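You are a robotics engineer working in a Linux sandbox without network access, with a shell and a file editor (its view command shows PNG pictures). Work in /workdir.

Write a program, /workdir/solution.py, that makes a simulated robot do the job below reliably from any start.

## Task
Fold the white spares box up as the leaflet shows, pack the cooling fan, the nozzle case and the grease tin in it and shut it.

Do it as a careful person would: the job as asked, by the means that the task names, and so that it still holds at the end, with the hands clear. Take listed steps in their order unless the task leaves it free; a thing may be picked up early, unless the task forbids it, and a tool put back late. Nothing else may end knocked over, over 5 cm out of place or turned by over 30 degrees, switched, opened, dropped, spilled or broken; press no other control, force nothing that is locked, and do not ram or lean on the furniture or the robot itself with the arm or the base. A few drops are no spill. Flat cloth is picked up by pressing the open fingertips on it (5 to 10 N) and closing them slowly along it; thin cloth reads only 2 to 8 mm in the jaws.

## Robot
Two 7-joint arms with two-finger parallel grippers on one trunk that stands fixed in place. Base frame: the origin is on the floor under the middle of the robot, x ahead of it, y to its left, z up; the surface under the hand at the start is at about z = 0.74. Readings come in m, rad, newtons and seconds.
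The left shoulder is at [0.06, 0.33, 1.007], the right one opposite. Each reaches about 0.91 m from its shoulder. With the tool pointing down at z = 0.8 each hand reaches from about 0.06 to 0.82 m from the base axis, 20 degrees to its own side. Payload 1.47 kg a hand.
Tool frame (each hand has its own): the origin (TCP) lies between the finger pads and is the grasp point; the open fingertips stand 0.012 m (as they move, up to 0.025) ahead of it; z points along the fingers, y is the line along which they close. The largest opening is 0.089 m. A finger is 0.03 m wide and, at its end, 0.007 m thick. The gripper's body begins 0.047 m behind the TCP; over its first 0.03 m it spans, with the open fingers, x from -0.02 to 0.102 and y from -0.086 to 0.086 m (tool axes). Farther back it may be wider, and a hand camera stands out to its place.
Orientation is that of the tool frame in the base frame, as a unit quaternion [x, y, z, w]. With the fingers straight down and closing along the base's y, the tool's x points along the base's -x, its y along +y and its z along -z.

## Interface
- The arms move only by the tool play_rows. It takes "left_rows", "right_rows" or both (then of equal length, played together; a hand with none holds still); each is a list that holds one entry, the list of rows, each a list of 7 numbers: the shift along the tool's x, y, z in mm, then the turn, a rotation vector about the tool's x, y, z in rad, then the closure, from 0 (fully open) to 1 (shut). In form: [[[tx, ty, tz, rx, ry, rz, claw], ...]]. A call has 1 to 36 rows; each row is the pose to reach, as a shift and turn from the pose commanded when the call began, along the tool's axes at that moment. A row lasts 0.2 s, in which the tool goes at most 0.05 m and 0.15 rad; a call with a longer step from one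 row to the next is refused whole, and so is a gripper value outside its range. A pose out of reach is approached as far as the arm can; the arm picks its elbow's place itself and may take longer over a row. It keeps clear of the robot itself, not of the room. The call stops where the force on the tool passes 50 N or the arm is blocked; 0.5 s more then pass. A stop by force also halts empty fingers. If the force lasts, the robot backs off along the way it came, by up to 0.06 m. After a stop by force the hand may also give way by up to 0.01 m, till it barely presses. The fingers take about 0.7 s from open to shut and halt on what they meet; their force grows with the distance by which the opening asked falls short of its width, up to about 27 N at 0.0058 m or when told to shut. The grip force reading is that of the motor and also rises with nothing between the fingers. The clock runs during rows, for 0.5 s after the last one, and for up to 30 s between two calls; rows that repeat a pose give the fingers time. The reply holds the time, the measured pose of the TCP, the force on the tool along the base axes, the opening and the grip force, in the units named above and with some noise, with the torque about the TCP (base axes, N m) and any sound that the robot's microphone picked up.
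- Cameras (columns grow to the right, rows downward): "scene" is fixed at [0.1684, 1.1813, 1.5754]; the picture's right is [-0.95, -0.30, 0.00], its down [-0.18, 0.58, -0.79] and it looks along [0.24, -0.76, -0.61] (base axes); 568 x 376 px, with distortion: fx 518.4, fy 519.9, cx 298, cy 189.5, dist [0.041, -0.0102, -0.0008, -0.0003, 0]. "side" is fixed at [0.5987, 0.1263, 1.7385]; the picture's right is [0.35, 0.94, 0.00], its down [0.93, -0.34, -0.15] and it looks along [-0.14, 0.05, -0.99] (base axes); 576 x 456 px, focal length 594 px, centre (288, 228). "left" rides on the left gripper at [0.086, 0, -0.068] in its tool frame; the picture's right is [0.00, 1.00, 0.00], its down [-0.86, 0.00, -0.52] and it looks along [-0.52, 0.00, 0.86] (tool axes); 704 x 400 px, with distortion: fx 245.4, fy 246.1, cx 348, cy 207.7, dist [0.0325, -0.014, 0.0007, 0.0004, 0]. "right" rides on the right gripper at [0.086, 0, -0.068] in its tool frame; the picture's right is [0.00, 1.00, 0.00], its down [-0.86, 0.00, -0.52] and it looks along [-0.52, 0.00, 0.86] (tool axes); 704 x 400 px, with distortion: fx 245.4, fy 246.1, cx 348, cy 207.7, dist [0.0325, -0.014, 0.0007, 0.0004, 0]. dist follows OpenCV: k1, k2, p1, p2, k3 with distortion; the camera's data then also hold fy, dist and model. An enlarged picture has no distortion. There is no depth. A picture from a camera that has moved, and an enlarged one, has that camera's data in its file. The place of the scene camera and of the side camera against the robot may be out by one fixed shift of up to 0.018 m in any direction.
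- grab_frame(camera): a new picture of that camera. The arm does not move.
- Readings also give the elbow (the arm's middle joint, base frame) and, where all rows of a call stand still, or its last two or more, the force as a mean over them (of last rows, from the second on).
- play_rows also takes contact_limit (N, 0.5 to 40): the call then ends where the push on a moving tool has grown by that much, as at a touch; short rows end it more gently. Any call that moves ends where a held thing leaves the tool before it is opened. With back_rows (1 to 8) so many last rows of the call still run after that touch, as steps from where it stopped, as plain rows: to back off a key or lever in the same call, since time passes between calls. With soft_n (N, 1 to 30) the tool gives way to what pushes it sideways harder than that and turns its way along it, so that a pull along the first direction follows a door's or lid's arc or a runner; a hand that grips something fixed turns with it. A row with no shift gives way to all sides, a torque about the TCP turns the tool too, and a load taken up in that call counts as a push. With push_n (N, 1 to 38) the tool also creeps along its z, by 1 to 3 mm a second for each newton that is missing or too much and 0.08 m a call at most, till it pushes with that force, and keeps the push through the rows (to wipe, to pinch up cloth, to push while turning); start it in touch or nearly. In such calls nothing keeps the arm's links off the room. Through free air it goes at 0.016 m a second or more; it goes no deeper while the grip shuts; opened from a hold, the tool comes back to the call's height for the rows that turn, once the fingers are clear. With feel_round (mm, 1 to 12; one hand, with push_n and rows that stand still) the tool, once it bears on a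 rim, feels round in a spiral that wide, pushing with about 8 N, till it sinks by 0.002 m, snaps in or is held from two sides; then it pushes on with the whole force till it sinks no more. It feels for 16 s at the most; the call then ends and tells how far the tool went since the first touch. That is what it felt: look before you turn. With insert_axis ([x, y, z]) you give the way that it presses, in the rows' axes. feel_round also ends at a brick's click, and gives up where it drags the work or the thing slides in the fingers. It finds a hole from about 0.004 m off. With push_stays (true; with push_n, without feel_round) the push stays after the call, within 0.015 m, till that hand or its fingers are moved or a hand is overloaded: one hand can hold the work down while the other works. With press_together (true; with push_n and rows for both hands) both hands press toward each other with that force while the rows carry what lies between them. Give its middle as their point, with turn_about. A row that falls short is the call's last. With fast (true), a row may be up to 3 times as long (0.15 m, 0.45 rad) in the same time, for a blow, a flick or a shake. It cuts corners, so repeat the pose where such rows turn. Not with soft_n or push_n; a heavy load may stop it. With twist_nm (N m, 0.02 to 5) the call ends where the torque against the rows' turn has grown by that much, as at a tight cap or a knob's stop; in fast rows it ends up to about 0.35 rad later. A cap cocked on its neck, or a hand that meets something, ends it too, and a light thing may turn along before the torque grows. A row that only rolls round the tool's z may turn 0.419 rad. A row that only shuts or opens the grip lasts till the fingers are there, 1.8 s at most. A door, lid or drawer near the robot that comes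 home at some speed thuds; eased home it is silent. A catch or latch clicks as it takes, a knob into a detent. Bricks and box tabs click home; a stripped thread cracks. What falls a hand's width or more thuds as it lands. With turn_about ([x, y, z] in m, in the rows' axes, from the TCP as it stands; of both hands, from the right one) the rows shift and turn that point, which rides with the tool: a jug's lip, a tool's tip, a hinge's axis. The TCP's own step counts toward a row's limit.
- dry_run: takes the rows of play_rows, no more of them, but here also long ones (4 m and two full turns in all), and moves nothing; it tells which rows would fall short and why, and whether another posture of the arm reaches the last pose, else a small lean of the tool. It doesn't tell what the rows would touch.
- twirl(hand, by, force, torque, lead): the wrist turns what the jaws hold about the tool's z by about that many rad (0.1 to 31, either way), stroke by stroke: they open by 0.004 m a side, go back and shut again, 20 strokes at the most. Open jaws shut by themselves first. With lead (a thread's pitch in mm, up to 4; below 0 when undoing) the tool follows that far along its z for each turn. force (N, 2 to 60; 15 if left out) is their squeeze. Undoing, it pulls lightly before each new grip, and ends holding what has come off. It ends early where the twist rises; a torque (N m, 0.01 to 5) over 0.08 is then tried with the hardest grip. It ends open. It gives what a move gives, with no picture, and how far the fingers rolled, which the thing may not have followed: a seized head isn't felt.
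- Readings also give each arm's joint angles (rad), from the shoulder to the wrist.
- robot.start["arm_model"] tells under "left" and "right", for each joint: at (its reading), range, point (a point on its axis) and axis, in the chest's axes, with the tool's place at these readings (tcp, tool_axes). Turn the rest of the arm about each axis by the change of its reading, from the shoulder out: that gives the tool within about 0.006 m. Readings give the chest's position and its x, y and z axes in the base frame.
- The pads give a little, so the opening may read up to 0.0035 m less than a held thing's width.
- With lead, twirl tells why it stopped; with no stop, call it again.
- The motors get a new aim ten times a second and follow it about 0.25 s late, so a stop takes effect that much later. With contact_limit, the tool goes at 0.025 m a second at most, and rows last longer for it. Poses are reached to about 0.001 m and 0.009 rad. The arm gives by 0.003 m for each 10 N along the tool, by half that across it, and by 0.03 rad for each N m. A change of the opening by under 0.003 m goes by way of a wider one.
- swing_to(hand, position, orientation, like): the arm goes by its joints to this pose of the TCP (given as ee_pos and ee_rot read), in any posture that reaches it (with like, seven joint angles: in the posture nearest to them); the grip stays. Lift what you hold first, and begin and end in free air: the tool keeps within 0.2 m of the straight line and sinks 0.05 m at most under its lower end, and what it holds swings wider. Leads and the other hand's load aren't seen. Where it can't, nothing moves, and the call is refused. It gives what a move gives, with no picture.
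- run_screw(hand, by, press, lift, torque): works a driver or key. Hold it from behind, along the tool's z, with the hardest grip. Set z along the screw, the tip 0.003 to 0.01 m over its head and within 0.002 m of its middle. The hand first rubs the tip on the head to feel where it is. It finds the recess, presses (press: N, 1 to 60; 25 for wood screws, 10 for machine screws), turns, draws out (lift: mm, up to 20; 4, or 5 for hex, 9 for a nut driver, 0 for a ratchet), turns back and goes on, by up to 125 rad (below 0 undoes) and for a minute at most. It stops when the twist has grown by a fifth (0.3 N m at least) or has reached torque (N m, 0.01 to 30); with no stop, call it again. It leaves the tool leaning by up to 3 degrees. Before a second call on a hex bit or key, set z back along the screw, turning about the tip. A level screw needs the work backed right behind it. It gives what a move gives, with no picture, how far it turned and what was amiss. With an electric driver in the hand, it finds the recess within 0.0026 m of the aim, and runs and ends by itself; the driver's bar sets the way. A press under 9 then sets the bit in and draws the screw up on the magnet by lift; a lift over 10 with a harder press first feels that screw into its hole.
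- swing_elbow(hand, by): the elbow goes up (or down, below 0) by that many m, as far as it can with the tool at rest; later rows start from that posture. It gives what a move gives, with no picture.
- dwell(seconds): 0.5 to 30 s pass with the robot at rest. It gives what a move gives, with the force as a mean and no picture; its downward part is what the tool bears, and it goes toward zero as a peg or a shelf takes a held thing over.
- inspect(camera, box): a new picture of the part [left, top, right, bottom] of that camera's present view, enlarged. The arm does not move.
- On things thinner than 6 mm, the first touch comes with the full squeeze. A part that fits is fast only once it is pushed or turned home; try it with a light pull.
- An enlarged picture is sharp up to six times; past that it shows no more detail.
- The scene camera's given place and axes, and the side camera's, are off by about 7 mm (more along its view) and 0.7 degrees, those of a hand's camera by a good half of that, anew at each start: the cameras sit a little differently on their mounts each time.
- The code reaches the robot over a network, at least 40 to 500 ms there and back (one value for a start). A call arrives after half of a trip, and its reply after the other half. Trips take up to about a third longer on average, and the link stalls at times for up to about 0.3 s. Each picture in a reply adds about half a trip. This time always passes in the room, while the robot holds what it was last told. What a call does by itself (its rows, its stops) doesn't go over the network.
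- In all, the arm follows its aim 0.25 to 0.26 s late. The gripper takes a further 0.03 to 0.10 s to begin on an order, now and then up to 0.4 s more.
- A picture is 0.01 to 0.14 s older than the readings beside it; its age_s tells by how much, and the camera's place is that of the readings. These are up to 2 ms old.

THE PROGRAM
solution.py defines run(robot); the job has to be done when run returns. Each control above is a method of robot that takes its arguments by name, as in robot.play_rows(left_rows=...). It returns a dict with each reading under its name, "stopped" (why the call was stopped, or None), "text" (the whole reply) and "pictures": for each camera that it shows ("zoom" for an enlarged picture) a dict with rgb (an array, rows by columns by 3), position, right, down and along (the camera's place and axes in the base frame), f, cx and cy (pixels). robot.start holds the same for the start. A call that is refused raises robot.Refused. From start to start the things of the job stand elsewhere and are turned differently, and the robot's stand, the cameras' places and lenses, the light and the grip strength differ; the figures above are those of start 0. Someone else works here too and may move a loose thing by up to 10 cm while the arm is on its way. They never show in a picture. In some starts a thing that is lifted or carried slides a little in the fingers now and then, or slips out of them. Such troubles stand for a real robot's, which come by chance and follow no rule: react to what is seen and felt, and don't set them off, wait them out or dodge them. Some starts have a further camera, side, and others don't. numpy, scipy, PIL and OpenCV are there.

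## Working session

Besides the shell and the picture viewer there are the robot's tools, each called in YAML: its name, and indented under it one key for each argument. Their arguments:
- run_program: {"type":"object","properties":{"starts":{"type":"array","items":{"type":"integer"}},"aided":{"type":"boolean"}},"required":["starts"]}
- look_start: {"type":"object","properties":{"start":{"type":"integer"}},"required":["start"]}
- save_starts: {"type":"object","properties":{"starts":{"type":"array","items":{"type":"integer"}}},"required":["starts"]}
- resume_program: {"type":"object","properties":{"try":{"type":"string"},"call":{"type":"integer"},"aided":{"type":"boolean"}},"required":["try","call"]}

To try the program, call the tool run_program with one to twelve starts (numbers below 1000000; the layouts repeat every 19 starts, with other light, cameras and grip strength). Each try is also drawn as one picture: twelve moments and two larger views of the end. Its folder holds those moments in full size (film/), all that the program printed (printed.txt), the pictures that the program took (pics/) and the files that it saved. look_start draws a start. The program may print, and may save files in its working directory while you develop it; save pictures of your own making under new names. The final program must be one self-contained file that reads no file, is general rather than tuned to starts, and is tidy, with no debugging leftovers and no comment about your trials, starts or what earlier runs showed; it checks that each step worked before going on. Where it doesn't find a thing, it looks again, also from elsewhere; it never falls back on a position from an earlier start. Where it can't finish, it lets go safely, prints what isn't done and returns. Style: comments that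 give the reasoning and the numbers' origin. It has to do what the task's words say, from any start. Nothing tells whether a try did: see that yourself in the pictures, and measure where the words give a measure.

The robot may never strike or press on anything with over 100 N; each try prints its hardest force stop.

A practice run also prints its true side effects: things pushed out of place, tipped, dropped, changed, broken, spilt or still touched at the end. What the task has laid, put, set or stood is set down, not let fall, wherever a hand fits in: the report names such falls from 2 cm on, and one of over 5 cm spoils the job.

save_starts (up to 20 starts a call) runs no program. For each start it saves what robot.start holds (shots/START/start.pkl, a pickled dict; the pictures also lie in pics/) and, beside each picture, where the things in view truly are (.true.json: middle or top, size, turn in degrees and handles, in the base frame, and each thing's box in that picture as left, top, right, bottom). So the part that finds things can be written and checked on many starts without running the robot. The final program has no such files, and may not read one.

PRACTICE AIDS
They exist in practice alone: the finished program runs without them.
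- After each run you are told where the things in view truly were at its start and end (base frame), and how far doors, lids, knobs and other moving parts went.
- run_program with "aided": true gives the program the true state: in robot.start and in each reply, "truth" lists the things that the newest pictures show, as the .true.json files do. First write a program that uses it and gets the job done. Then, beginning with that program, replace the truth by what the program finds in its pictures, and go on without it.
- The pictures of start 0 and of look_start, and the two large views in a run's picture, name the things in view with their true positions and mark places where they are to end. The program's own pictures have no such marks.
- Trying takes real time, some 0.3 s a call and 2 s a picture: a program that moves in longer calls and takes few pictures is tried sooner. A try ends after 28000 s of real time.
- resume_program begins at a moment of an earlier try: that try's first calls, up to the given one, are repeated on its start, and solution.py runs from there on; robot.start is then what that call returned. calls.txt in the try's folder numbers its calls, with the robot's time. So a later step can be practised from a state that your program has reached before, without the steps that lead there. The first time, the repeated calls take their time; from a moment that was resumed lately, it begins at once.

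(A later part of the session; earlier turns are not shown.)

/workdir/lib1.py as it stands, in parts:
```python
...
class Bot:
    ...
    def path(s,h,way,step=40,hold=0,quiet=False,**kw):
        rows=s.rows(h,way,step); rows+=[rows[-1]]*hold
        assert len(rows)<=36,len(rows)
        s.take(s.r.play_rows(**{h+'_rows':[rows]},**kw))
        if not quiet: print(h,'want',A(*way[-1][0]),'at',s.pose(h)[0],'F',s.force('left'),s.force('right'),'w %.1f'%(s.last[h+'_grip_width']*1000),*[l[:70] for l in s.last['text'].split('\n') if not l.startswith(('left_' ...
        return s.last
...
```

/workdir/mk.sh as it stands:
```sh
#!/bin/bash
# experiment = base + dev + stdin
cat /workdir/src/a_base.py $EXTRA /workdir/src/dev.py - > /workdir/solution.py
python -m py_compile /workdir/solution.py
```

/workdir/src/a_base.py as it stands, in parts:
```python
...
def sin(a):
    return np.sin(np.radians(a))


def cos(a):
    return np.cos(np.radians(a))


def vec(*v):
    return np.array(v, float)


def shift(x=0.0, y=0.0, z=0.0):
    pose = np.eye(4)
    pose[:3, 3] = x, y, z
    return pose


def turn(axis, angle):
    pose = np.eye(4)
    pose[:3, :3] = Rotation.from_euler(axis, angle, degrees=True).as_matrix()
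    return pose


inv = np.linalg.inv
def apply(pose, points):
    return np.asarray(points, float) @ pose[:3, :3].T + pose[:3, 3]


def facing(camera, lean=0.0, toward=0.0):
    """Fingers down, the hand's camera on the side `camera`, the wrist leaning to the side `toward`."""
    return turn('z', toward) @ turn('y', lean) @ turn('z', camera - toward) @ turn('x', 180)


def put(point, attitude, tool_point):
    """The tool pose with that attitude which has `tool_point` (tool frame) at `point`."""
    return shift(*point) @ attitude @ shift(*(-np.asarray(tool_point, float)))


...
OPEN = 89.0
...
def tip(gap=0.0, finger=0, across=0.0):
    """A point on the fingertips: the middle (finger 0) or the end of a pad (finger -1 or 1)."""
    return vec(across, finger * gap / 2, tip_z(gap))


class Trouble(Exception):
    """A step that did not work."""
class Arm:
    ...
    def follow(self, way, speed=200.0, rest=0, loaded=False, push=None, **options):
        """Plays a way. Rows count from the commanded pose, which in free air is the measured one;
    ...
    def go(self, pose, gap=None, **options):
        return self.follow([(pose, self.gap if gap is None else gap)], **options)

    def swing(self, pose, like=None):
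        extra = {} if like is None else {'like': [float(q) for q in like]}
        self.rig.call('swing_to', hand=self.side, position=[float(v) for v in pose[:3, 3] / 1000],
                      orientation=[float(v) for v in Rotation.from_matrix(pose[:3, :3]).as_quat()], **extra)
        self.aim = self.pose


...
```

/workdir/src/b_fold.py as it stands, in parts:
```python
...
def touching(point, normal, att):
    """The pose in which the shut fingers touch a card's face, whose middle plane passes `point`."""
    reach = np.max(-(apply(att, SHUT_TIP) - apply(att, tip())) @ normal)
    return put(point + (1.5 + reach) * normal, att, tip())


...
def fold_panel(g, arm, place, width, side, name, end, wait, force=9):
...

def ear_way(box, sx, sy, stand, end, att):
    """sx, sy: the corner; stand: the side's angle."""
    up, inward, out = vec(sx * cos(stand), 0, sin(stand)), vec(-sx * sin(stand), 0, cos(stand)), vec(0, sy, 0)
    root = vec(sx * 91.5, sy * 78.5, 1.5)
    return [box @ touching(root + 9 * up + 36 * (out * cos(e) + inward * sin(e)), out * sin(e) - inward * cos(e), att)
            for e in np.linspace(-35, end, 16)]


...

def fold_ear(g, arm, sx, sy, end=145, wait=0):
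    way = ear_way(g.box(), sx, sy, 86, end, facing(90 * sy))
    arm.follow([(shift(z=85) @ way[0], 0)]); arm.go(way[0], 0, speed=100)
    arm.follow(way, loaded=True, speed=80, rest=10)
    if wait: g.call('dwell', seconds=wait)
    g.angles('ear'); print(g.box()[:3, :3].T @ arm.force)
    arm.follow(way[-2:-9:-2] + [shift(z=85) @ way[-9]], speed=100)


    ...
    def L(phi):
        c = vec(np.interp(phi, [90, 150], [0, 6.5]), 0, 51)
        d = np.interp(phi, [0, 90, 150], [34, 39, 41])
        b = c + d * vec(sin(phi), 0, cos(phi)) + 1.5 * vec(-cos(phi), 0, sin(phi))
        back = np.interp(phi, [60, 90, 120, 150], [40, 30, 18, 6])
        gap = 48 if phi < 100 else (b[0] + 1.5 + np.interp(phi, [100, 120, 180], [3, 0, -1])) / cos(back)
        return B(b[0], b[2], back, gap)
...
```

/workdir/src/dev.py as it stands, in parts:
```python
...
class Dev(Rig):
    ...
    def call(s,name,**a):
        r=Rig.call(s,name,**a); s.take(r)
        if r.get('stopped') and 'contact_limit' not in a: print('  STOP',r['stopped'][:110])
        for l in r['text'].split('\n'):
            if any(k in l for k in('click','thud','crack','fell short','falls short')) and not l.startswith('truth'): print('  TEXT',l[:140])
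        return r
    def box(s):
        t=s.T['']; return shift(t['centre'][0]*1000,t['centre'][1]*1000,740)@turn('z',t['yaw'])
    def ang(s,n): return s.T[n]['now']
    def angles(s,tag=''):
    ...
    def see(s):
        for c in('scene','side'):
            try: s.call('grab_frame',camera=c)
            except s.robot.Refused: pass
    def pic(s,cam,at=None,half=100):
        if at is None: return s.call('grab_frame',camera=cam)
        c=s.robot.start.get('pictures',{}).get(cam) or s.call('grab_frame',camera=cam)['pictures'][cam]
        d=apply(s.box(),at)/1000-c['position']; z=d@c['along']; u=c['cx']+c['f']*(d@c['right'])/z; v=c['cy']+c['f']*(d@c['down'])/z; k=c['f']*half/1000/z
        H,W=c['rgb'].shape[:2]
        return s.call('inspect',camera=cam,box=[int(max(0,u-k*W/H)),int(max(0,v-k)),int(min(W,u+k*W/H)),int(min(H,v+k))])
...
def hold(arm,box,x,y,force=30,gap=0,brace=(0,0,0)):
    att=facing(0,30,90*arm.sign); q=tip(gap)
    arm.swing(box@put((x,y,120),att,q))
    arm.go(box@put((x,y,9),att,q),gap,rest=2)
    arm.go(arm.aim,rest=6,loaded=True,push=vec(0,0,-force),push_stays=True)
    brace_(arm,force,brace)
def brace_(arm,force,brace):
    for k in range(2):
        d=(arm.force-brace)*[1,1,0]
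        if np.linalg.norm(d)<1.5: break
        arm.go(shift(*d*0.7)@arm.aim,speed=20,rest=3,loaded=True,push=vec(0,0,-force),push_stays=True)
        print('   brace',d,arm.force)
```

```bash
cd /workdir && cat shots/*/pics/*.true.json | grep -o '"name": "[^"]*"' | sort | uniq -c
```

```text
     76 "name": "cooling fan"
     76 "name": "grease tin"
     32 "name": "leaflet"
     76 "name": "nozzle case"
     76 "name": "white spares box back wall"
     68 "name": "white spares box front wall"
     52 "name": "white spares box inner wall"
     76 "name": "white spares box inside"
     68 "name": "white spares box left back ear"
     44 "name": "white spares box left front ear"
     32 "name": "white spares box left lid wing"
     68 "name": "white spares box left side"
     24 "name": "white spares box lid flap"
     72 "name": "white spares box lid"
     76 "name": "white spares box right back ear"
     48 "name": "white spares box right front ear"
     40 "name": "white spares box right lid wing"
     72 "name": "white spares box right side"
     64 "name": "white spares box wall top"
     76 "name": "white spares box"
```

```bash
cd /workdir && sed -i "s/def ang(s,n): return s.T\[n\]\['now'\]/def ang(s,n): return s.T.get(n,{}).get('now',-99)/" src/dev.py && EXTRA=src/b_fold.py ./mk.sh <<'E'
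def run(robot):
    g=Dev(robot); g.see(); L,R=g.left,g.right
    L.go(g.box()@put((0,330,200),facing(90),tip()))
    hold(R,g.box(),0,170,30,brace=g.box()[:3,0]*3)
    fold_panel(g,L,shift(-88,240,0),41,1,'left lid wing',168,15)
    brace_(R,30,-g.box()[:3,0]*3)
    fold_panel(g,L,shift(88,240,0)@turn('z',180),41,-1,'right lid wing',168,15)
    brace_(R,30,-g.box()[:3,1]*3)
    fold_panel(g,L,shift(0,284,0)@turn('z',-90),41,1,'lid flap',135,0)
    g.pic('left')
E
```

```text
(no output)
```

resume_program:
  try: "039_start11"
  call: 97
  aided: true

```text
start 11: the program ran to its end; ended at 434 s after 42 calls; force stops 0; side effects: spares box lid is still touched; picture: runs/040_start11/film.png
truly, at the start (base frame, m): white spares box middle [0.421, 0.008, 0.741], turned 1.0 degrees; cooling fan middle [0.449, -0.218, 0.75], turned 128.0 degrees; white spares box inside top [0.421, 0.01, 0.743], turned 1.0 degrees; nozzle case middle [0.314, -0.221, 0.75], turned -115.0 degrees; grease tin middle [0.62, -0.158, 0.75], turned -40.0 degrees; white spares box back wall middle [0.42, 0.114, 0.741], turned to -0.0 degrees (shut 90.0, open 0.0); white spares box right side middle [0.538, 0.009, 0.741], turned to 0.0 degrees (shut 90.0, open 0.0); white spares box right back ear middle [0.536, 0.115, 0.741], turned to 0.0 degrees (shut 90.0, open 0.0); white spares box lid middle [0.419, 0.215, 0.741], turned to 0.0 degrees (shut 90.0, open 0.0); white spares box front wall middle [0.423, -0.098, 0.741], turned to -0.0 degrees (shut 90.0, open 0.0); white spares box left side middle [0.305, 0.007, 0.741], turned to 0.0 degrees (shut 90.0, open 0.0); white spares box left back ear middle [0.304, 0.113, 0.741], turned to 0.0 degrees (shut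 90.0, open 0.0); leaflet middle [0.703, 0.144, 0.873], turned -89.0 degrees; white spares box right lid wing middle [0.525, 0.219, 0.741], turned to 0.0 degrees (shut 90.0, open 0.0); white spares box right front ear middle [0.539, -0.098, 0.741], turned to -0.0 degrees (shut 90.0, open 0.0); white spares box wall top middle [0.423, -0.126, 0.741], turned to -0.0 degrees (shut 90.0, open 0.0)
truly, at the end (base frame, m): white spares box middle [0.421, 0.039, 0.742], turned 0.0 degrees; white spares box inside top [0.421, 0.041, 0.743], turned 0.0 degrees; grease tin middle [0.62, -0.158, 0.75], turned -40.0 degrees; white spares box back wall middle [0.42, 0.146, 0.741], turned to -0.1 degrees (shut 90.0, open 0.0); white spares box lid middle [0.42, 0.247, 0.741], turned to 0.2 degrees (shut 90.0, open 0.0); white spares box right back ear middle [0.486, 0.125, 0.766], turned to 74.6 degrees (shut 90.0, open 0.0); white spares box left back ear middle [0.356, 0.123, 0.766], turned to 78.4 degrees (shut 90.0, open 0.0); white spares box right lid wing middle [0.503, 0.25, 0.76], turned to 100.8 degrees (shut 90.0, open 0.0); white spares box left lid wing middle [0.335, 0.249, 0.76], turned to 96.1 degrees (shut 90.0, open 0.0); white spares box lid flap middle [0.419, 0.331, 0.76], turned to 66.2 degrees (shut 90.0, open 0.0); white spares box right side middle [0.513, 0.04, 0.766], turned to 89.2 degrees (shut 90.0, open 0.0); white spares box left side middle [0.33, 0.039, 0.766], turned to 91.0 degrees (shut 90.0, open 0.0); white spares box inner wall middle [0.422, -0.035, 0.766], turned to 90.0 degrees (shut 90.0, open 0.0); white spares box wall top middle [0.422, -0.039, 0.791], turned to 89.2 degrees (shut 90.0, open 0.0); white spares box front wall middle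 [0.422, -0.042, 0.766], turned to 89.4 degrees (shut 90.0, open 0.0); leaflet middle [0.703, 0.144, 0.873], turned -89.0 degrees
truly, parts that move: white spares box back wall turns from 90 (shut) to 0 (open) degrees: -0 at the start, -0.2 to 0.3 on the way, -0.1 at the end; white spares box right side turns from 90 (shut) to 0 (open) degrees: 0 at the start, 0 to 91.5 on the way, 89.2 at the end; white spares box right back ear turns from 90 (shut) to 0 (open) degrees: 0 at the start, 0 to 74.7 on the way, 74.6 at the end; white spares box lid turns from 90 (shut) to 0 (open) degrees: 0 at the start, -0.3 to 0.2 on the way, 0.2 at the end; white spares box front wall turns from 90 (shut) to 0 (open) degrees: -0 at the start, -0 to 90.9 on the way, 89.4 at the end; white spares box left side turns from 90 (shut) to 0 (open) degrees: 0 at the start, 0 to 91.5 on the way, 91 at the end; white spares box left back ear turns from 90 (shut) to 0 (open) degrees: 0 at the start, 0 to 78.5 on the way, 78.4 at the end; white spares box right lid wing turns from 90 (shut) to 0 (open) degrees: 0 at the start, 0 to 167.8 on the way, 100.8 at the end
   brace [-10.3 -10.2   0. ] [ 2.8  3.8 30.6]
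   brace [-0.2  3.8  0. ] [ 2.3 -1.2 30.5]
edge [-40.3   0.5] [-9.5 12.3] 0.1 | lift [-39.6   7.1] [-6.9 -1.9] 9.7 | roll [-40.    8.7] [-9.7 -1.2] 9.2 | up [-28.6  31.2] [-9.   4.2] 45.2 | 
held t=362 {'wt': 89, 'fw': 89, 'iw': 90, 'rfe': 90, 'lfe': 90, 'rs': 89, 'ls': 91, 'lbe': 78, 'rbe': 75, 'llw': 160} [420, 39, 742] 0.0 0 [-1.3  1.5  3.2]
off t=366 {'wt': 89, 'fw': 89, 'iw': 90, 'rfe': 90, 'lfe': 90, 'rs': 89, 'ls': 91, 'lbe': 78, 'rbe': 75, 'llw': 96} [420, 39, 742] 0.0 0    brace [4.7 0.8 0. ] [-0.7 -0.9 29.8]
   brace [ 2.3 -0.9  0. ] [-0.6 -1.6 29.8]
edge [-40.6   0.7] [-10.1   1.5] 0.3 | lift [-40.1   5.8] [-8.7 -1.3] 7.4 | roll [-40.2   8.2] [-8.5 -1.6] 8.5 | up [-29.4  30.4] [-8.8  1.2] 43.7 | 
held t=404 {'wt': 89, 'fw': 89, 'iw': 90, 'rfe': 90, 'lfe': 90, 'rs': 89, 'ls': 91, 'lbe': 78, 'rbe': 75, 'rlw': 168, 'llw': 96} [421, 39, 742] 0.0 0 [-0.8  0.3  2.7]
off t=408 {'wt': 89, 'fw': 89, 'iw': 90, 'rfe': 90, 'lfe': 90, 'rs': 89, 'ls': 91, 'lbe': 78, 'rbe': 75, 'rlw': 101, 'llw': 96} [421, 39, 742] 0.0 0    brace [-2.7  2.5  0. ] [-2.7 -2.2 29.1]
   brace [-2.7  0.8  0. ] [ 0.1 -3.6 31.1]
edge [-40.6   0.5] [-6.3  7.2] 0.0 | lift [-39.6   7.3] [-7.6 -1.3] 9.9 | roll [-41.1   9.3] [-9.9 -0.2] 9.5 | up [-27.9  31.5] [-6.6  1.9] 48.8 | 
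held t=430 {'wt': 89, 'fw': 89, 'iw': 90, 'rfe': 90, 'lfe': 90, 'rs': 89, 'ls': 91, 'lbe': 78, 'rbe': 75, 'lf': 130, 'rlw': 101, 'llw': 96} [421, 39, 742] 0.0 0 [-2.8 -0.4  3.2]
off t=434 {'wt': 89, 'fw': 89, 'iw': 90, 'rfe': 90, 'lfe': 90, 'rs': 89, 'ls': 91, 'lbe': 78, 'rbe': 75, 'lf': 66, 'rlw': 101, 'llw': 96} [421, 39, 742] 0.0 0
```

```bash
cd /workdir && tail -2 runs/040_start11/calls.txt; cat > src/c_lid.py <<'E'

def close_lid(g, stop=99):
    L, R = g.left, g.right
    def rep(tag):
        b = g.box()
        print(tag, 'L', apply(inv(box) @ L.pose, tip())[1:], (box[:3, :3].T @ L.force)[1:], 'R', apply(inv(box) @ R.pose, tip())[1:], (box[:3, :3].T @ R.force)[1:],
              [round(g.ang(n)) for n in ('back wall', 'lid', 'lid flap', 'left lid wing', 'right lid wing', 'left back ear', 'left side', 'right side')], (inv(box) @ b)[:2, 3], g.T['']['tilt'])
    box = g.box()
    att = facing(-90, 40, -90); q = tip(0, 0, 15)
    R.swing(box @ put((0, -78.5, 120), att, q))
    R.go(box @ put((0, -78.5, 58), att, q), 0, rest=2)
    R.go(R.aim, rest=6, loaded=True, push=vec(0, 0, -20), push_stays=True); brace_(R, 20, vec(0, 0, 0))
    box = g.box(); rep('hold')
    def grip(rise, flap, gap=0, along=14):
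        radius = 202.5 - 1.5 * min(1, rise / 20)
        lean = 90 - flap - rise
        point = vec(0, 81.5 + radius * cos(rise) + along * sin(lean), 1.5 + radius * sin(rise) + along * cos(lean))
        return (box @ put(point, facing(0, lean, 90), tip(gap)), gap)
    L.follow([grip(0, 78, 45, 70), grip(0, 78, 45)], speed=100)
    L.follow([grip(0, 78)], rest=4, loaded=True); rep('grip'); print(L.width)
    L.follow([grip(a, 78 - a * 0.3) for a in range(10, 56, 9)], speed=80, loaded=True, rest=5); rep('up')
    L.follow([grip(40, 66), grip(28, 66)], speed=80, loaded=True); rep('down')
    L.follow([grip(28, 66, 50), grip(28, 66, 50, 75)], speed=80, loaded=True); rep('free')
    P = lambda y, z, lean: (box @ put((0, y, z), facing(0, lean, 90), tip()), 0)
    L.follow([P(330, 160, 20), P(320, 40, 45), P(265, 30, 45)], speed=120); rep('under')
    L.follow([P(81.5 + 180 * cos(a), 1.5 + 180 * sin(a), np.interp(a, [40, 80], [45, 35])) for a in range(20, 101, 10)], speed=100, loaded=True); rep('upright')
    def on_lid(gape, r):
        lean = np.interp(gape, [20, 75], [5, 35])
        return box @ touching(vec(0, 81.5 - r * cos(gape), 51 + r * sin(gape)), vec(0, sin(gape), cos(gape)), facing(0, lean, 90))
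    L.follow([on_lid(75, 120), on_lid(72, 38)], speed=80, loaded=True); rep('slid')
    L.follow([on_lid(a, 38) for a in (60, 50, 38)], speed=30, loaded=True); rep('38')
    G = lambda y, z, lean=10: box @ put((0, y, z), facing(-90, lean, -90), tip(0, 0, -15))
    R.follow([shift(z=15) @ R.pose], speed=40); R.follow([G(-110, 70, 25), G(-110, 56)], speed=80); rep('R off')
    L.follow([on_lid(a, 38) for a in (30, 21)], speed=20, loaded=True); rep('21')
    R.follow([G(-70.5, 56)], speed=30, rest=1); rep('guide')
    g.pic('right')
    for a in (16, 12, 8):
        L.follow([on_lid(a, 38)], speed=10, loaded=True); rep('%d' % a)
    R.follow([G(-100, 58), G(-100, 100), G(-45, 100, 0)], speed=60); rep('R out')
    R.follow([G(-45, 56, 0)], speed=30); rep('R down')
    R.go(R.aim, rest=5, loaded=True, push=vec(0, 0, -6), push_stays=True); rep('R press')
    L.follow([shift(z=60) @ L.pose], speed=40); rep('L off')
    g.call('dwell', seconds=30); rep('held')
    R.follow([shift(z=60) @ R.pose], speed=30); rep('R off')
    g.call('dwell', seconds=10); rep('rest')
    g.pic('right'); g.pic('left')
E
EXTRA="src/b_fold.py src/c_lid.py" ./mk.sh <<'E'
def run(robot):
    g=Dev(robot); g.see(); L,R=g.left,g.right
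    R.go(shift(z=35)@R.pose,speed=50); R.go(shift(0,-120,110)@R.pose)
    close_lid(g)
E
```

```text
138 433.7 s play_rows
139 433.9 s grab_frame
```

resume_program:
  try: "040_start11"
  call: 138
  aided: true

```text
start 11: the program ran to its end; ended at 540 s after 34 calls; force stops 0; side effects: none; picture: runs/041_start11/film.png
truly, at the start (base frame, m): white spares box middle [0.421, 0.008, 0.741], turned 1.0 degrees; cooling fan middle [0.449, -0.218, 0.75], turned 128.0 degrees; white spares box inside top [0.421, 0.01, 0.743], turned 1.0 degrees; nozzle case middle [0.314, -0.221, 0.75], turned -115.0 degrees; grease tin middle [0.62, -0.158, 0.75], turned -40.0 degrees; white spares box back wall middle [0.42, 0.114, 0.741], turned to -0.0 degrees (shut 90.0, open 0.0); white spares box right side middle [0.538, 0.009, 0.741], turned to 0.0 degrees (shut 90.0, open 0.0); white spares box right back ear middle [0.536, 0.115, 0.741], turned to 0.0 degrees (shut 90.0, open 0.0); white spares box lid middle [0.419, 0.215, 0.741], turned to 0.0 degrees (shut 90.0, open 0.0); white spares box front wall middle [0.423, -0.098, 0.741], turned to -0.0 degrees (shut 90.0, open 0.0); white spares box left side middle [0.305, 0.007, 0.741], turned to 0.0 degrees (shut 90.0, open 0.0); white spares box left back ear middle [0.304, 0.113, 0.741], turned to 0.0 degrees (shut 90.0, open 0.0); leaflet middle [0.703, 0.144, 0.873], turned -89.0 degrees; white spares box right lid wing middle [0.525, 0.219, 0.741], turned to 0.0 degrees (shut 90.0, open 0.0); white spares box right front ear middle [0.539, -0.098, 0.741], turned to -0.0 degrees (shut 90.0, open 0.0); white spares box wall top middle [0.423, -0.126, 0.741], turned to -0.0 degrees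 (shut 90.0, open 0.0)
truly, at the end (base frame, m): white spares box middle [0.414, 0.032, 0.742], turned 0.0 degrees; cooling fan middle [0.449, -0.218, 0.75], turned 128.0 degrees; white spares box inside top [0.414, 0.034, 0.743], turned 0.0 degrees; nozzle case middle [0.314, -0.221, 0.75], turned -115.0 degrees; grease tin middle [0.62, -0.158, 0.75], turned -40.0 degrees; white spares box wall top middle [0.414, -0.046, 0.791], turned to 90.0 degrees (shut 90.0, open 0.0); white spares box inner wall middle [0.414, -0.043, 0.766], turned to 89.1 degrees (shut 90.0, open 0.0); white spares box front wall middle [0.414, -0.05, 0.766], turned to 89.4 degrees (shut 90.0, open 0.0); white spares box right front ear middle [0.477, -0.047, 0.766], turned to 89.6 degrees (shut 90.0, open 0.0); white spares box right side middle [0.506, 0.032, 0.766], turned to 89.3 degrees (shut 90.0, open 0.0); white spares box right back ear middle [0.48, 0.117, 0.766], turned to 74.8 degrees (shut 90.0, open 0.0); white spares box left back ear middle [0.35, 0.116, 0.766], turned to 78.6 degrees (shut 90.0, open 0.0); white spares box left side middle [0.323, 0.033, 0.766], turned to 90.0 degrees (shut 90.0, open 0.0); white spares box back wall middle [0.415, 0.138, 0.742], turned to -0.1 degrees (shut 90.0, open 0.0); white spares box lid middle [0.416, 0.233, 0.772], turned to 23.5 degrees (shut 90.0, open 0.0); white spares box right lid wing middle [0.499, 0.228, 0.79], turned to 100.5 degrees (shut 90.0, open 0.0)
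truly, parts that move: white spares box back wall turns from 90 (shut) to 0 (open) degrees: -0 at the start, -0.2 to -0 on the way, -0.1 at the end; white spares box right side turns from 90 (shut) to 0 (open) degrees: 0 at the start, 0 to 89.3 on the way, 89.3 at the end; white spares box right back ear turns from 90 (shut) to 0 (open) degrees: 0 at the start, 0 to 74.9 on the way, 74.8 at the end; white spares box lid turns from 90 (shut) to 0 (open) degrees: 0 at the start, 0 to 45.5 on the way, 23.5 at the end; white spares box front wall turns from 90 (shut) to 0 (open) degrees: -0 at the start, -0 to 90.6 on the way, 89.4 at the end; white spares box left side turns from 90 (shut) to 0 (open) degrees: 0 at the start, 0 to 91.1 on the way, 90 at the end; white spares box left back ear turns from 90 (shut) to 0 (open) degrees: 0 at the start, 0 to 78.8 on the way, 78.6 at the end; white spares box right lid wing turns from 90 (shut) to 0 (open) degrees: 0 at the start, 0 to 167.5 on the way, 100.5 at the end
   brace [-5.9 -2.6  0. ] [-1.4 -0.1 21.7]
hold L [298.6  98.4] [-0.4 -0.6] R [-67.1  60.8] [-0.1 21.7] [0, 0, 66, 97, 101, 78, 91, 89] [0. 0.] 0
grip L [285.9  14.8] [-0.8 -0.5] R [-67.2  60.8] [ 0.1 21.2] [0, 1, 77, 97, 101, 78, 91, 89] [0. 0.] 0
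3.4
up L [191.5 179.3] [ 1.5 -1. ] R [-70.4  60.1] [-5.9 20.3] [0, 46, 53, 97, 101, 79, 90, 89] [0. 0.] 6
down L [258.4 110. ] [-1.4 -0.7] R [-68.2  60.7] [-2.3 19.6] [0, 26, 61, 97, 101, 79, 90, 89] [0. 1.] 3
free L [253.  166.4] [ 0.2 -0.2] R [-66.7  60.6] [-0.4 20.7] [0, 16, 61, 97, 101, 79, 90, 89] [0. 1.] 1
under L [273.9  32.3] [14.1  3.4] R [-70.9  60.6] [-6.2 22.2] [0, 15, 108, 97, 101, 79, 90, 89] [ 1.9 -6. ] 0
upright L [ 52.6 178.8] [ 0.7 -0.8] R [-70.1  60.4] [-4.7 19.8] [0, 23, 108, 97, 101, 79, 90, 89] [ 1.9 -5. ] 0
slid L [75.5 89.8] [0.1 0.1] R [-70.   60.4] [-3.9 18.6] [0, 23, 108, 97, 101, 79, 90, 89] [ 1.9 -5. ] 0
38 L [55.9 78.9] [0.1 0. ] R [-69.9  60.4] [-4.  19.1] [0, 23, 108, 97, 101, 79, 90, 89] [ 1.9 -5. ] 0
R off L [56.5 78.3] [-0.3  0. ] R [-124.5   53. ] [ 0.4 -0.1] [0, 24, 108, 97, 100, 79, 90, 89] [-4.1 -3.9] 0
21 L [48.9 68.4] [-0.9  0.3] R [-124.5   52.9] [0.5 0.3] [0, 24, 108, 97, 100, 79, 90, 89] [-4.1 -3.9] 0
guide L [49.1 68.4] [0.5 0.2] R [-86.1  53.3] [-0.6  0.6] [0, 24, 108, 97, 100, 79, 90, 89] [-4.1 -3.9] 0
16 L [47.5 64.3] [0.1 0.2] R [-86.3  53.3] [-0.1  0.4] [0, 24, 108, 97, 100, 79, 90, 89] [-4.1 -3.9] 0
12 L [47.1 61.1] [ 0.2 -0.2] R [-86.3  53.4] [ 0.7 -0.8] [0, 24, 108, 97, 100, 79, 90, 89] [-4.1 -3.9] 0
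8 L [46.5 57.3] [-0.2 -0.6] R [-86.3  53.4] [0.9 0. ] [0, 24, 108, 97, 100, 79, 90, 89] [-4.1 -3.9] 0
R out L [46.5 57.6] [0.  0.5] R [-60.5 100.6] [-0.1 -0.6] [0, 24, 108, 97, 100, 79, 90, 89] [-4.1 -3.9] 0
R down L [46.4 57.5] [0.3 0.6] R [-59.5  56. ] [0.3 0.2] [0, 24, 108, 97, 100, 79, 90, 89] [-4.1 -3.9] 0
R press L [46.4 57.5] [ 0.  -0.5] R [-59.2  40.7] [-0.2  0.3] [0, 24, 108, 97, 100, 79, 90, 89] [-4.1 -3.9] 0
L off L [ 45.8 117.6] [1.  0.1] R [-58.9  25.5] [0.5 0.1] [0, 24, 108, 97, 100, 79, 90, 89] [-4.1 -3.9] 0
held L [ 45.9 117.7] [-0.3  0.8] R [-58.8  25.6] [0.  0.4] [0, 24, 108, 97, 100, 79, 90, 89] [-4.1 -3.9] 0
R off L [ 45.8 117.7] [0.3 0.5] R [-59.1  85.9] [ 0.  -0.3] [0, 24, 108, 97, 100, 79, 90, 89] [-4.1 -3.9] 0
rest L [ 45.8 117.7] [0.  0.2] R [-59.1  85.6] [0.1 0.2] [0, 24, 108, 97, 100, 79, 90, 89] [-4.1 -3.9] 0
```

```bash
cd /workdir && python - <<'E'
s=open('src/c_lid.py').read()
a=s.index("    att = facing(-90, 40, -90)"); b=s.index("    def grip(")
front=s[a:b]
s=s[:a]+"    hold(R, box, 0, 25, 25)\n    box = g.box(); rep('hold')\n"+s[b:]
s=s.replace("""rep('upright')
""","""rep('upright')
    if g.ang('back wall') < 70: raise Trouble('low')
    g.call('dwell', seconds=20); rep('held')
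    L.follow([P(81.5 + 180 * cos(a), 1.5 + 180 * sin(a), 40) for a in range(90, 44, -15)], speed=100, loaded=True); rep('back')
    R.go(shift(z=35) @ R.pose, speed=50); R.go(shift(0, -60, 90) @ R.pose)
    box = g.box()
"""+front+"""    L.follow([P(81.5 + 180 * cos(a), 1.5 + 180 * sin(a), 38) for a in range(55, 101, 15)], speed=100); rep('upright')
""")
s=s.replace("P(320, 40, 45), P(265, 30, 45)","P(330, 30, 45), P(255, 28, 45)")
open('src/c_lid.py','w').write(s)
E
EXTRA="src/b_fold.py src/c_lid.py" ./mk.sh <<'E'
def run(robot):
    g=Dev(robot); g.see(); L,R=g.left,g.right
    R.go(shift(z=35)@R.pose,speed=50); R.go(shift(0,-120,110)@R.pose)
    close_lid(g)
E
```

```text
(no output)
```

resume_program:
  try: "040_start11"
  call: 138
  aided: true

```text
start 11: the program crashed; ended at 469 s after 16 calls; force stops 0; side effects: spares box is still touched; picture: runs/042_start11/film.png
truly, at the start (base frame, m): white spares box middle [0.421, 0.008, 0.741], turned 1.0 degrees; cooling fan middle [0.449, -0.218, 0.75], turned 128.0 degrees; white spares box inside top [0.421, 0.01, 0.743], turned 1.0 degrees; nozzle case middle [0.314, -0.221, 0.75], turned -115.0 degrees; grease tin middle [0.62, -0.158, 0.75], turned -40.0 degrees; white spares box back wall middle [0.42, 0.114, 0.741], turned to -0.0 degrees (shut 90.0, open 0.0); white spares box right side middle [0.538, 0.009, 0.741], turned to 0.0 degrees (shut 90.0, open 0.0); white spares box right back ear middle [0.536, 0.115, 0.741], turned to 0.0 degrees (shut 90.0, open 0.0); white spares box lid middle [0.419, 0.215, 0.741], turned to 0.0 degrees (shut 90.0, open 0.0); white spares box front wall middle [0.423, -0.098, 0.741], turned to -0.0 degrees (shut 90.0, open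 0.0); white spares box left side middle [0.305, 0.007, 0.741], turned to 0.0 degrees (shut 90.0, open 0.0); white spares box left back ear middle [0.304, 0.113, 0.741], turned to 0.0 degrees (shut 90.0, open 0.0); leaflet middle [0.703, 0.144, 0.873], turned -89.0 degrees; white spares box right lid wing middle [0.525, 0.219, 0.741], turned to 0.0 degrees (shut 90.0, open 0.0); white spares box right front ear middle [0.539, -0.098, 0.741], turned to -0.0 degrees (shut 90.0, open 0.0); white spares box wall top middle [0.423, -0.126, 0.741], turned to -0.0 degrees (shut 90.0, open 0.0)
truly, at the end (base frame, m): white spares box middle [0.419, 0.039, 0.741], turned 1.0 degrees; cooling fan middle [0.449, -0.218, 0.75], turned 128.0 degrees; white spares box inside top [0.419, 0.041, 0.743], turned 1.0 degrees; nozzle case middle [0.314, -0.221, 0.75], turned -115.0 degrees; grease tin middle [0.62, -0.158, 0.75], turned -40.0 degrees; white spares box inner wall middle [0.42, -0.035, 0.767], turned to 96.9 degrees (shut 90.0, open 0.0); white spares box left side middle [0.327, 0.038, 0.766], turned to 88.8 degrees (shut 90.0, open 0.0); white spares box right side middle [0.511, 0.041, 0.766], turned to 88.7 degrees (shut 90.0, open 0.0); white spares box front wall middle [0.42, -0.042, 0.766], turned to 89.5 degrees (shut 90.0, open 0.0); white spares box left back ear middle [0.353, 0.122, 0.766], turned to 78.7 degrees (shut 90.0, open 0.0); white spares box wall top middle [0.42, -0.039, 0.791], turned to 82.2 degrees (shut 90.0, open 0.0); white spares box back wall middle [0.417, 0.146, 0.742], turned to 2.1 degrees (shut 90.0, open 0.0); white spares box right back ear middle [0.483, 0.126, 0.766], turned to 74.9 degrees (shut 90.0, open 0.0); white spares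 box lid middle [0.416, 0.239, 0.778], turned to 24.6 degrees (shut 90.0, open 0.0); white spares box left lid wing middle [0.331, 0.232, 0.796], turned to 96.7 degrees (shut 90.0, open 0.0); white spares box right lid wing middle [0.5, 0.234, 0.796], turned to 100.5 degrees (shut 90.0, open 0.0)
truly, parts that move: white spares box back wall turns from 90 (shut) to 0 (open) degrees: -0 at the start, -0.1 to 20.2 on the way, 2.1 at the end; white spares box right side turns from 90 (shut) to 0 (open) degrees: 0 at the start, 0 to 89.2 on the way, 88.7 at the end; white spares box right back ear turns from 90 (shut) to 0 (open) degrees: 0 at the start, 0 to 77.4 on the way, 74.9 at the end; white spares box lid turns from 90 (shut) to 0 (open) degrees: 0 at the start, -0.1 to 43.3 on the way, 24.6 at the end; white spares box front wall turns from 90 (shut) to 0 (open) degrees: -0 at the start, -0 to 89.5 on the way, 89.5 at the end; white spares box left side turns from 90 (shut) to 0 (open) degrees: 0 at the start, 0 to 91 on the way, 88.8 at the end; white spares box left back ear turns from 90 (shut) to 0 (open) degrees: 0 at the start, 0 to 79.6 on the way, 78.7 at the end; white spares box right lid wing turns from 90 (shut) to 0 (open) degrees: 0 at the start, 0 to 100.6 on the way, 100.5 at the end
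   brace [-5.9 -7.5  0. ] [ 0.8  3.2 24.5]
   brace [0.8 3.2 0. ] [-1.2 -0.8 26.1]
hold L [297.6  98.5] [-0.1  0.7] R [26.2  3.1] [-0.8 26.1] [0, 0, 66, 97, 101, 78, 91, 89] [0. 0.] 0
grip L [286.1  14. ] [1.9 0.3] R [26.2  3.1] [-1.  25.4] [0, 0, 78, 97, 101, 78, 91, 89] [0. 0.] 0
2.9
up L [189.4 173.6] [ -5.7 -12.6] R [29.1  5.9] [ 3.1 25.2] [20, 43, 50, 97, 101, 80, 89, 88] [0.1 3. ] 2
down L [258.1 109.6] [-1.2 -1.7] R [29.   2.9] [ 2.2 25.2] [12, 23, 59, 97, 101, 79, 89, 89] [1.1 3. ] 0
free L [253.1 166.8] [-0.6  0. ] R [29.   2.9] [ 3.1 24.9] [4, 16, 59, 97, 101, 79, 89, 89] [1.1 3. ] 0
under L [256.3  27.5] [1.1 0.8] R [28.9  2.9] [ 2.8 26.3] [3, 21, 81, 97, 101, 79, 89, 89] [1.1 3. ] 0
upright L [ 52.4 179.2] [-0.1  1.2] R [28.7  2.9] [ 2.6 25.6] [2, 25, 67, 97, 100, 79, 89, 89] [1. 2.] 0
Traceback (most recent call last):
  File "solution.py", line 428, in run
    close_lid(g)
    ~~~~~~~~~^^^
  File "solution.py", line 351, in close_lid
    if g.ang('back wall') < 70: raise Trouble('low')
                                ^^^^^^^^^^^^^^^^^^^^
<run_path>.Trouble: low
```

```bash
cd /workdir && sed -i 's/def ear_way(box, sx, sy, stand, end, att):/def ear_way(box, sx, sy, stand, end, att, start=-35):/; s/np.linspace(-35, end, 16)/np.linspace(start, end, 16)/; s/def fold_ear(g, arm, sx, sy, end=145, wait=0):/def fold_ear(g, arm, sx, sy, end=145, wait=0, start=-35):/; s/86, end, facing(90 \* sy))/86, end, facing(90 * sy), start)/' src/b_fold.py && EXTRA="src/b_fold.py src/c_lid.py" ./mk.sh <<'E'
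def run(robot):
    g=Dev(robot); g.see(); L,R=g.left,g.right
    R.go(shift(z=35)@R.pose,speed=50); R.go(shift(0,-120,110)@R.pose)
    hold(R,g.box(),0,-30,20)
    for sx in (1,-1): fold_ear(g,L,sx,1,166,12,45)
    L.go(g.box()@put((0,290,120),facing(90),tip()))
    R.go(shift(z=70)@R.pose,speed=50)
    close_lid(g)
E
```

```text
(no output)
```

resume_program:
  try: "040_start11"
  call: 138
  aided: true

```text
start 11: the program ran to its end; ended at 644 s after 60 calls; force stops 0; side effects: spares box lid is still touched; picture: runs/043_start11/film.png
truly, at the start (base frame, m): white spares box middle [0.421, 0.008, 0.741], turned 1.0 degrees; cooling fan middle [0.449, -0.218, 0.75], turned 128.0 degrees; white spares box inside top [0.421, 0.01, 0.743], turned 1.0 degrees; nozzle case middle [0.314, -0.221, 0.75], turned -115.0 degrees; grease tin middle [0.62, -0.158, 0.75], turned -40.0 degrees; white spares box back wall middle [0.42, 0.114, 0.741], turned to -0.0 degrees (shut 90.0, open 0.0); white spares box right side middle [0.538, 0.009, 0.741], turned to 0.0 degrees (shut 90.0, open 0.0); white spares box right back ear middle [0.536, 0.115, 0.741], turned to 0.0 degrees (shut 90.0, open 0.0); white spares box lid middle [0.419, 0.215, 0.741], turned to 0.0 degrees (shut 90.0, open 0.0); white spares box front wall middle [0.423, -0.098, 0.741], turned to -0.0 degrees (shut 90.0, open 0.0); white spares box left side middle [0.305, 0.007, 0.741], turned to 0.0 degrees (shut 90.0, open 0.0); white spares box left back ear middle [0.304, 0.113, 0.741], turned to 0.0 degrees (shut 90.0, open 0.0); leaflet middle [0.703, 0.144, 0.873], turned -89.0 degrees; white spares box right lid wing middle [0.525, 0.219, 0.741], turned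 to 0.0 degrees (shut 90.0, open 0.0); white spares box right front ear middle [0.539, -0.098, 0.741], turned to -0.0 degrees (shut 90.0, open 0.0); white spares box wall top middle [0.423, -0.126, 0.741], turned to -0.0 degrees (shut 90.0, open 0.0)
truly, at the end (base frame, m): white spares box middle [0.408, 0.1, 0.741], turned 0.0 degrees; cooling fan middle [0.449, -0.218, 0.75], turned 128.0 degrees; nozzle case middle [0.314, -0.221, 0.75], turned -115.0 degrees; grease tin middle [0.62, -0.158, 0.75], turned -40.0 degrees; white spares box lid flap middle [0.408, 0.041, 0.882], turned to -17.2 degrees (shut 90.0, open 0.0); white spares box lid middle [0.409, 0.121, 0.829], turned to 66.3 degrees (shut 90.0, open 0.0); white spares box wall top middle [0.408, 0.022, 0.79], turned to 93.8 degrees (shut 90.0, open 0.0); white spares box front wall middle [0.408, 0.018, 0.766], turned to 89.4 degrees (shut 90.0, open 0.0); white spares box inner wall middle [0.408, 0.026, 0.766], turned to 85.3 degrees (shut 90.0, open 0.0); white spares box right lid wing middle [0.492, 0.108, 0.814], turned to 99.5 degrees (shut 90.0, open 0.0); white spares box right front ear middle [0.47, 0.021, 0.766], turned to 89.6 degrees (shut 90.0, open 0.0); white spares box left lid wing middle [0.324, 0.109, 0.814], turned to 96.1 degrees (shut 90.0, open 0.0); white spares box right side middle [0.5, 0.1, 0.766], turned to 89.7 degrees (shut 90.0, open 0.0); white spares box left side middle [0.317, 0.101, 0.766], turned to 90.8 degrees (shut 90.0, open 0.0); white spares box back wall middle [0.409, 0.185, 0.766], turned to 83.5 degrees (shut 90.0, open 0.0); white spares box right back ear middle [0.473, 0.178, 0.766], turned to 89.2 degrees (shut 90.0, open 0.0)
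truly, parts that move: white spares box back wall turns from 90 (shut) to 0 (open) degrees: -0 at the start, -0.3 to 90.8 on the way, 83.5 at the end; white spares box right side turns from 90 (shut) to 0 (open) degrees: 0 at the start, 0 to 89.8 on the way, 89.7 at the end; white spares box right back ear turns from 90 (shut) to 0 (open) degrees: 0 at the start, 0 to 166 on the way, 89.2 at the end; white spares box lid turns from 90 (shut) to 0 (open) degrees: 0 at the start, -0.6 to 93.5 on the way, 66.3 at the end; white spares box front wall turns from 90 (shut) to 0 (open) degrees: -0 at the start, -0 to 90.5 on the way, 89.4 at the end; white spares box left side turns from 90 (shut) to 0 (open) degrees: 0 at the start, 0 to 91 on the way, 90.8 at the end; white spares box left back ear turns from 90 (shut) to 0 (open) degrees: 0 at the start, 0 to 163.7 on the way, 89.5 at the end; white spares box right lid wing turns from 90 (shut) to 0 (open) degrees: 0 at the start, 0 to 100.6 on the way, 99.5 at the end
 97, 101, 98, 91, 90] [0. 1.] 0
down L [260.2 108.3] [-3.  -1.5] R [24.2  3. ] [-0.2 25.9] [26, 3, 65, 97, 101, 98, 91, 90] [0. 1.] 0
free L [256.9 165.1] [0.4 0.8] R [24.2  3. ] [ 1.3 24.5] [15, -1, 65, 97, 101, 98, 91, 90] [0. 1.] 0
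under L [254.6  28.8] [-0.1  0.4] R [24.  3.] [ 1.4 24.4] [18, 2, 87, 97, 101, 98, 91, 90] [0. 1.] 0
upright L [ 50.6 180.4] [ 1.1 -0.6] R [23.9  3. ] [ 0.3 25.5] [91, 14, 66, 97, 100, 98, 91, 90] [0. 1.] 0
held L [ 50.8 180.8] [ 0.8 -0.1] R [23.7  3. ] [ 0.3 25.5] [91, 14, 66, 97, 100, 98, 91, 90] [-0.  0.] 0
back L [209.  129.9] [-0.2 -1.2] R [23.7  3. ] [-0.4 24.8] [49, 1, 66, 97, 100, 98, 91, 90] [-0.  0.] 0
   brace [-6.2 -2.5  0. ] [-0.8 -0.6 19.7]
hold L [211.1 129.4] [-0.3  0.4] R [-66.2  60.2] [-0.6 19.7] [49, 1, 66, 97, 100, 98, 91, 90] [0. 0.] 0
upright L [ 49.8 178.9] [0.7 0.6] R [-67.1  60.4] [-0.6 20.7] [91, 13, 66, 97, 100, 98, 91, 90] [0. 0.] 2
slid L [75.2 90.7] [2.  1.2] R [-66.2  60.3] [-0.1 20.1] [91, 13, 66, 97, 100, 98, 91, 90] [0. 0.] 0
38 L [54.5 78.2] [2.4 2.2] R [-66.3  60.3] [ 0.1 20. ] [91, 47, 66, 97, 100, 99, 91, 90] [0. 0.] 0
R off L [54.6 78.2] [0.3 2.6] R [-124.4   54.9] [0.2 1. ] [91, 45, 66, 97, 100, 99, 91, 90] [-2. -2.] 0
21 L [46.4 68.7] [0.3 3.9] R [-124.4   55.1] [-0.6  0.8] [91, 59, 66, 97, 100, 99, 91, 90] [-1.1 -8. ] 0
guide L [47.5 69.8] [2.7 7.4] R [-86.7  53.3] [-1.4 -0.4] [91, 56, 84, 97, 100, 99, 91, 90] [-1.1 -8. ] 0
16 L [46.8 69.5] [ 4.7 11.2] R [-87.2  52.9] [-1.7 -1.3] [91, 56, 84, 97, 100, 99, 91, 90] [-1.1 -8. ] 0
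12 L [46.3 69. ] [ 7.2 18.2] R [-87.6  52.6] [-3.6 -2.5] [91, 57, 84, 97, 100, 99, 91, 90] [-1.1 -8. ] 0
8 L [45.9 67.9] [ 6.9 23.4] R [-88.2  51.9] [-3.5 -0.6] [91, 58, 87, 97, 100, 99, 91, 90] [-0.1 -8. ] 0
R out L [49.4 62.7] [10.6  9.9] R [-65.8 101.6] [-15.4   4.4] [87, 94, -83, 96, 100, 90, 91, 90] [ 1. -1.] 19
R down L [43.5 58.1] [1.5 0.6] R [-51.1  54.8] [-2.8  1.2] [87, 89, -48, 96, 100, 90, 91, 90] [-4.  58.1] 0
R press L [43.4 58.3] [1.3 0.4] R [-51.4  45.5] [-2.1  0.9] [87, 89, -33, 96, 100, 90, 91, 90] [-3.9 65.1] 0
L off L [ 44.1 118.6] [-0.3 -0.1] R [-50.4  35.4] [-0.2 -0.1] [85, 71, -18, 96, 100, 90, 91, 90] [-4.8 69.1] 0
held L [ 44.2 118.4] [-0.4  0.1] R [-50.3  30.1] [-0.5 -0.3] [85, 72, -17, 96, 100, 90, 91, 90] [-4.8 69.1] 0
R off L [ 39.1 137.1] [ 0.7 35.7] R [-62.5  68.4] [ -0.4 -35.6] [82, 62, -17, 96, 100, 90, 91, 90] [-4.8 69.1] 0
rest L [ 44.8 132.9] [3.1 4.6] R [-62.5  71.5] [-4. -9.] [82, 63, -17, 96, 100, 90, 91, 90] [-4.8 69.1] 0
```

```bash
cd /workdir && cat > src/c_lid.py <<'E'

def lid_rep(g, box, tag):
    L, R = g.left, g.right
    b = g.box()
    print(tag, 'L', apply(inv(box) @ L.pose, tip(L.width, 1))[1:], (box[:3, :3].T @ L.force)[1:], 'R', apply(inv(box) @ R.pose, tip(0, 0, -15))[1:], (box[:3, :3].T @ R.force)[1:],
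          [round(g.ang(n)) for n in ('back wall', 'lid', 'lid flap', 'left back ear')], (inv(box) @ b)[:2, 3], g.T['']['tilt'])


def back_up(g):
    L, R = g.left, g.right
    rep = lambda tag: lid_rep(g, box, tag)
    hold(R, g.box(), 0, 25, 25)
    box = g.box()
    def grip(rise, flap, gap=0, along=14):
        radius = 202.5 - 1.5 * min(1, rise / 20)
        lean = 90 - flap - rise
        point = vec(0, 81.5 + radius * cos(rise) + along * sin(lean), 1.5 + radius * sin(rise) + along * cos(lean))
        return (box @ put(point, facing(0, lean, 90), tip(gap)), gap)
    L.follow([grip(0, 78, 45, 70), grip(0, 78, 45)], speed=100)
    L.follow([grip(0, 78)], rest=4, loaded=True)
    L.follow([grip(a, 78 - a * 0.3) for a in range(10, 56, 9)], speed=80, loaded=True, rest=5); rep('up')
    L.follow([grip(40, 66), grip(28, 66)], speed=80, loaded=True)
    L.follow([grip(28, 66, 50), grip(28, 66, 50, 75)], speed=80, loaded=True); rep('free')
    P = lambda y, z, lean: (box @ put((0, y, z), facing(0, lean, 90), tip()), 0)
    L.follow([P(330, 160, 20), P(330, 30, 45), P(255, 28, 45)], speed=120); rep('under')
    L.follow([P(81.5 + 180 * cos(a), 1.5 + 180 * sin(a), np.interp(a, [40, 80], [45, 35])) for a in range(20, 101, 10)], speed=100, loaded=True); rep('upright')
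    if g.ang('back wall') < 70: raise Trouble('low')
    g.call('dwell', seconds=20)
    L.follow([P(81.5 + 180 * cos(a), 1.5 + 180 * sin(a), 40) for a in range(90, 34, -11)], speed=100, loaded=True); rep('back')
    R.go(shift(z=35) @ R.pose, speed=50); R.go(shift(0, -60, 90) @ R.pose)


def pack(g):
    R = g.right
    for name, at, w, extra in (('nozzle case', (-40, 0), 46, 0), ('cooling fan', (40, -28), 50, 0), ('grease tin', (40, 33), 45, 0)):
        t = g.T[name]; c = np.array(t['centre']) * 1000
        period = 180 if name == 'nozzle case' else 90
        yaw = (t['yaw'] + 90 + period / 2) % period - period / 2 - 90
        P = lambda z, gap: (put((c[0], c[1], 740 + z), facing(yaw), tip(w)), gap)
        R.swing(P(110, 0)[0]); R.follow([P(60, w + 22), P(5, w + 22)], speed=100)
        R.follow([P(5, 0)], loaded=True, rest=3)
        R.follow([P(95, 0)], speed=120, rest=3); print(name, R.width, R.force)
        box = g.box()
        Q = lambda z, gap: (box @ put((*at, z), facing(-90), tip(w)), gap)
        R.follow([Q(95, 0), Q(14, 0)], speed=120)
        R.follow([Q(5, 0)], speed=20, contact_limit=3); print(apply(inv(box) @ R.pose, tip(w)), R.force)
        R.go(R.pose, w + 9, rest=3); R.go(shift(z=90) @ R.pose, speed=100)


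def close_lid(g):
    L, R = g.left, g.right
    rep = lambda tag: lid_rep(g, box, tag)
    box = g.box()
    G = lambda y, z, lean=20: (box @ put((0, y, z), facing(-90, lean, -90), tip(0, 0, -15)), 0)
    R.follow([G(-120, 110, 30), G(-100, 44, 30), G(-83.5, 44, 30)], speed=100)
    B = lambda y, z, lean: (box @ put((0, y, z), facing(0, lean, 90), tip(OPEN, 1)), OPEN)
    L.follow([B(81.5 + 180 * cos(a), 1.5 + 180 * sin(a), np.interp(a, [40, 90], [55, 40])) for a in range(35, 101, 13)], speed=100); rep('upright')
    def on_lid(gape, r=86):
        lean = np.interp(gape, [24, 75], [27, 40])
        return B(81.5 - r * cos(gape) + 3 * sin(gape), 51 + r * sin(gape) + 3 * cos(gape), lean)
    L.follow([on_lid(75, 125), on_lid(70)], speed=80, loaded=True); rep('slid')
    L.follow([on_lid(a) for a in (60, 50, 40)], speed=60, loaded=True); rep('40')
    L.follow([on_lid(a) for a in (32, 24)], speed=40, loaded=True); rep('24')
    def on_flap(gape, bend, at=28):
        e = bend - gape
        return G(81.5 - 153 * cos(gape) - at * cos(e) - 1.5 * sin(e), 51 + 153 * sin(gape) - at * sin(e) + 1.5 * cos(e))
    R.follow([G(-105, 50, 30), G(-110, 112), on_flap(24, 50), on_flap(24, 66)], speed=80); rep('touch')
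    R.follow([on_flap(24, 85), on_flap(24, 100)], speed=30, loaded=True); rep('100')
    R.follow([on_flap(23, 118)], speed=30, loaded=True); rep('118')
    R.follow([on_flap(18, 118)], speed=30, loaded=True); rep('down')
    R.follow([on_flap(13.5, 116)], speed=30, loaded=True); rep('down')
    g.pic('right')
    y, z = apply(inv(box) @ L.aim, tip(OPEN, 1))[1:]
    L.follow([B(y, 51 + 80 * np.tan(np.radians(9)) + 2, 24)], speed=30, loaded=True); rep('B down')
    R.follow([G(-100, 62), G(-100, 105)], speed=60); rep('R out')
    L.follow([shift(0, 20, 80) @ L.pose], speed=60); rep('L off')
    R.follow([G(-40, 105, 0), G(-40, 56, 0)], speed=40); rep('R down')
    R.go(R.aim, rest=5, loaded=True, push=vec(0, 0, -6), push_stays=True); rep('R press')
    g.call('dwell', seconds=30); rep('held')
    R.follow([shift(z=60) @ R.pose], speed=30); rep('R off')
    g.call('dwell', seconds=10); rep('rest')
    g.pic('right'); g.pic('left')
E
python - <<'E'
import numpy as np,sys
sys.path.insert(0,'/workdir/src')
from a_base import *
print(apply(facing(0,30,90),tip(OPEN,1)),apply(facing(0,30,90),tip(OPEN,-1)))
E
EXTRA="src/b_fold.py src/c_lid.py" ./mk.sh <<'E'
def run(robot):
    g=Dev(robot); g.see(); L,R=g.left,g.right
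    R.go(shift(z=35)@R.pose,speed=50); R.go(shift(0,-120,110)@R.pose)
    hold(R,g.box(),0,-30,20)
    for sx in (1,-1): fold_ear(g,L,sx,1,166,12,45)
    L.go(g.box()@put((0,290,120),facing(90),tip()))
    R.go(shift(z=70)@R.pose,speed=50)
    back_up(g); g.see(); pack(g); close_lid(g)
E
```

```text
[-8.46666479e-18 -4.45381305e+01  1.18576952e+01] [-2.65606859e-15  3.25381305e+01 -3.26423048e+01]
```

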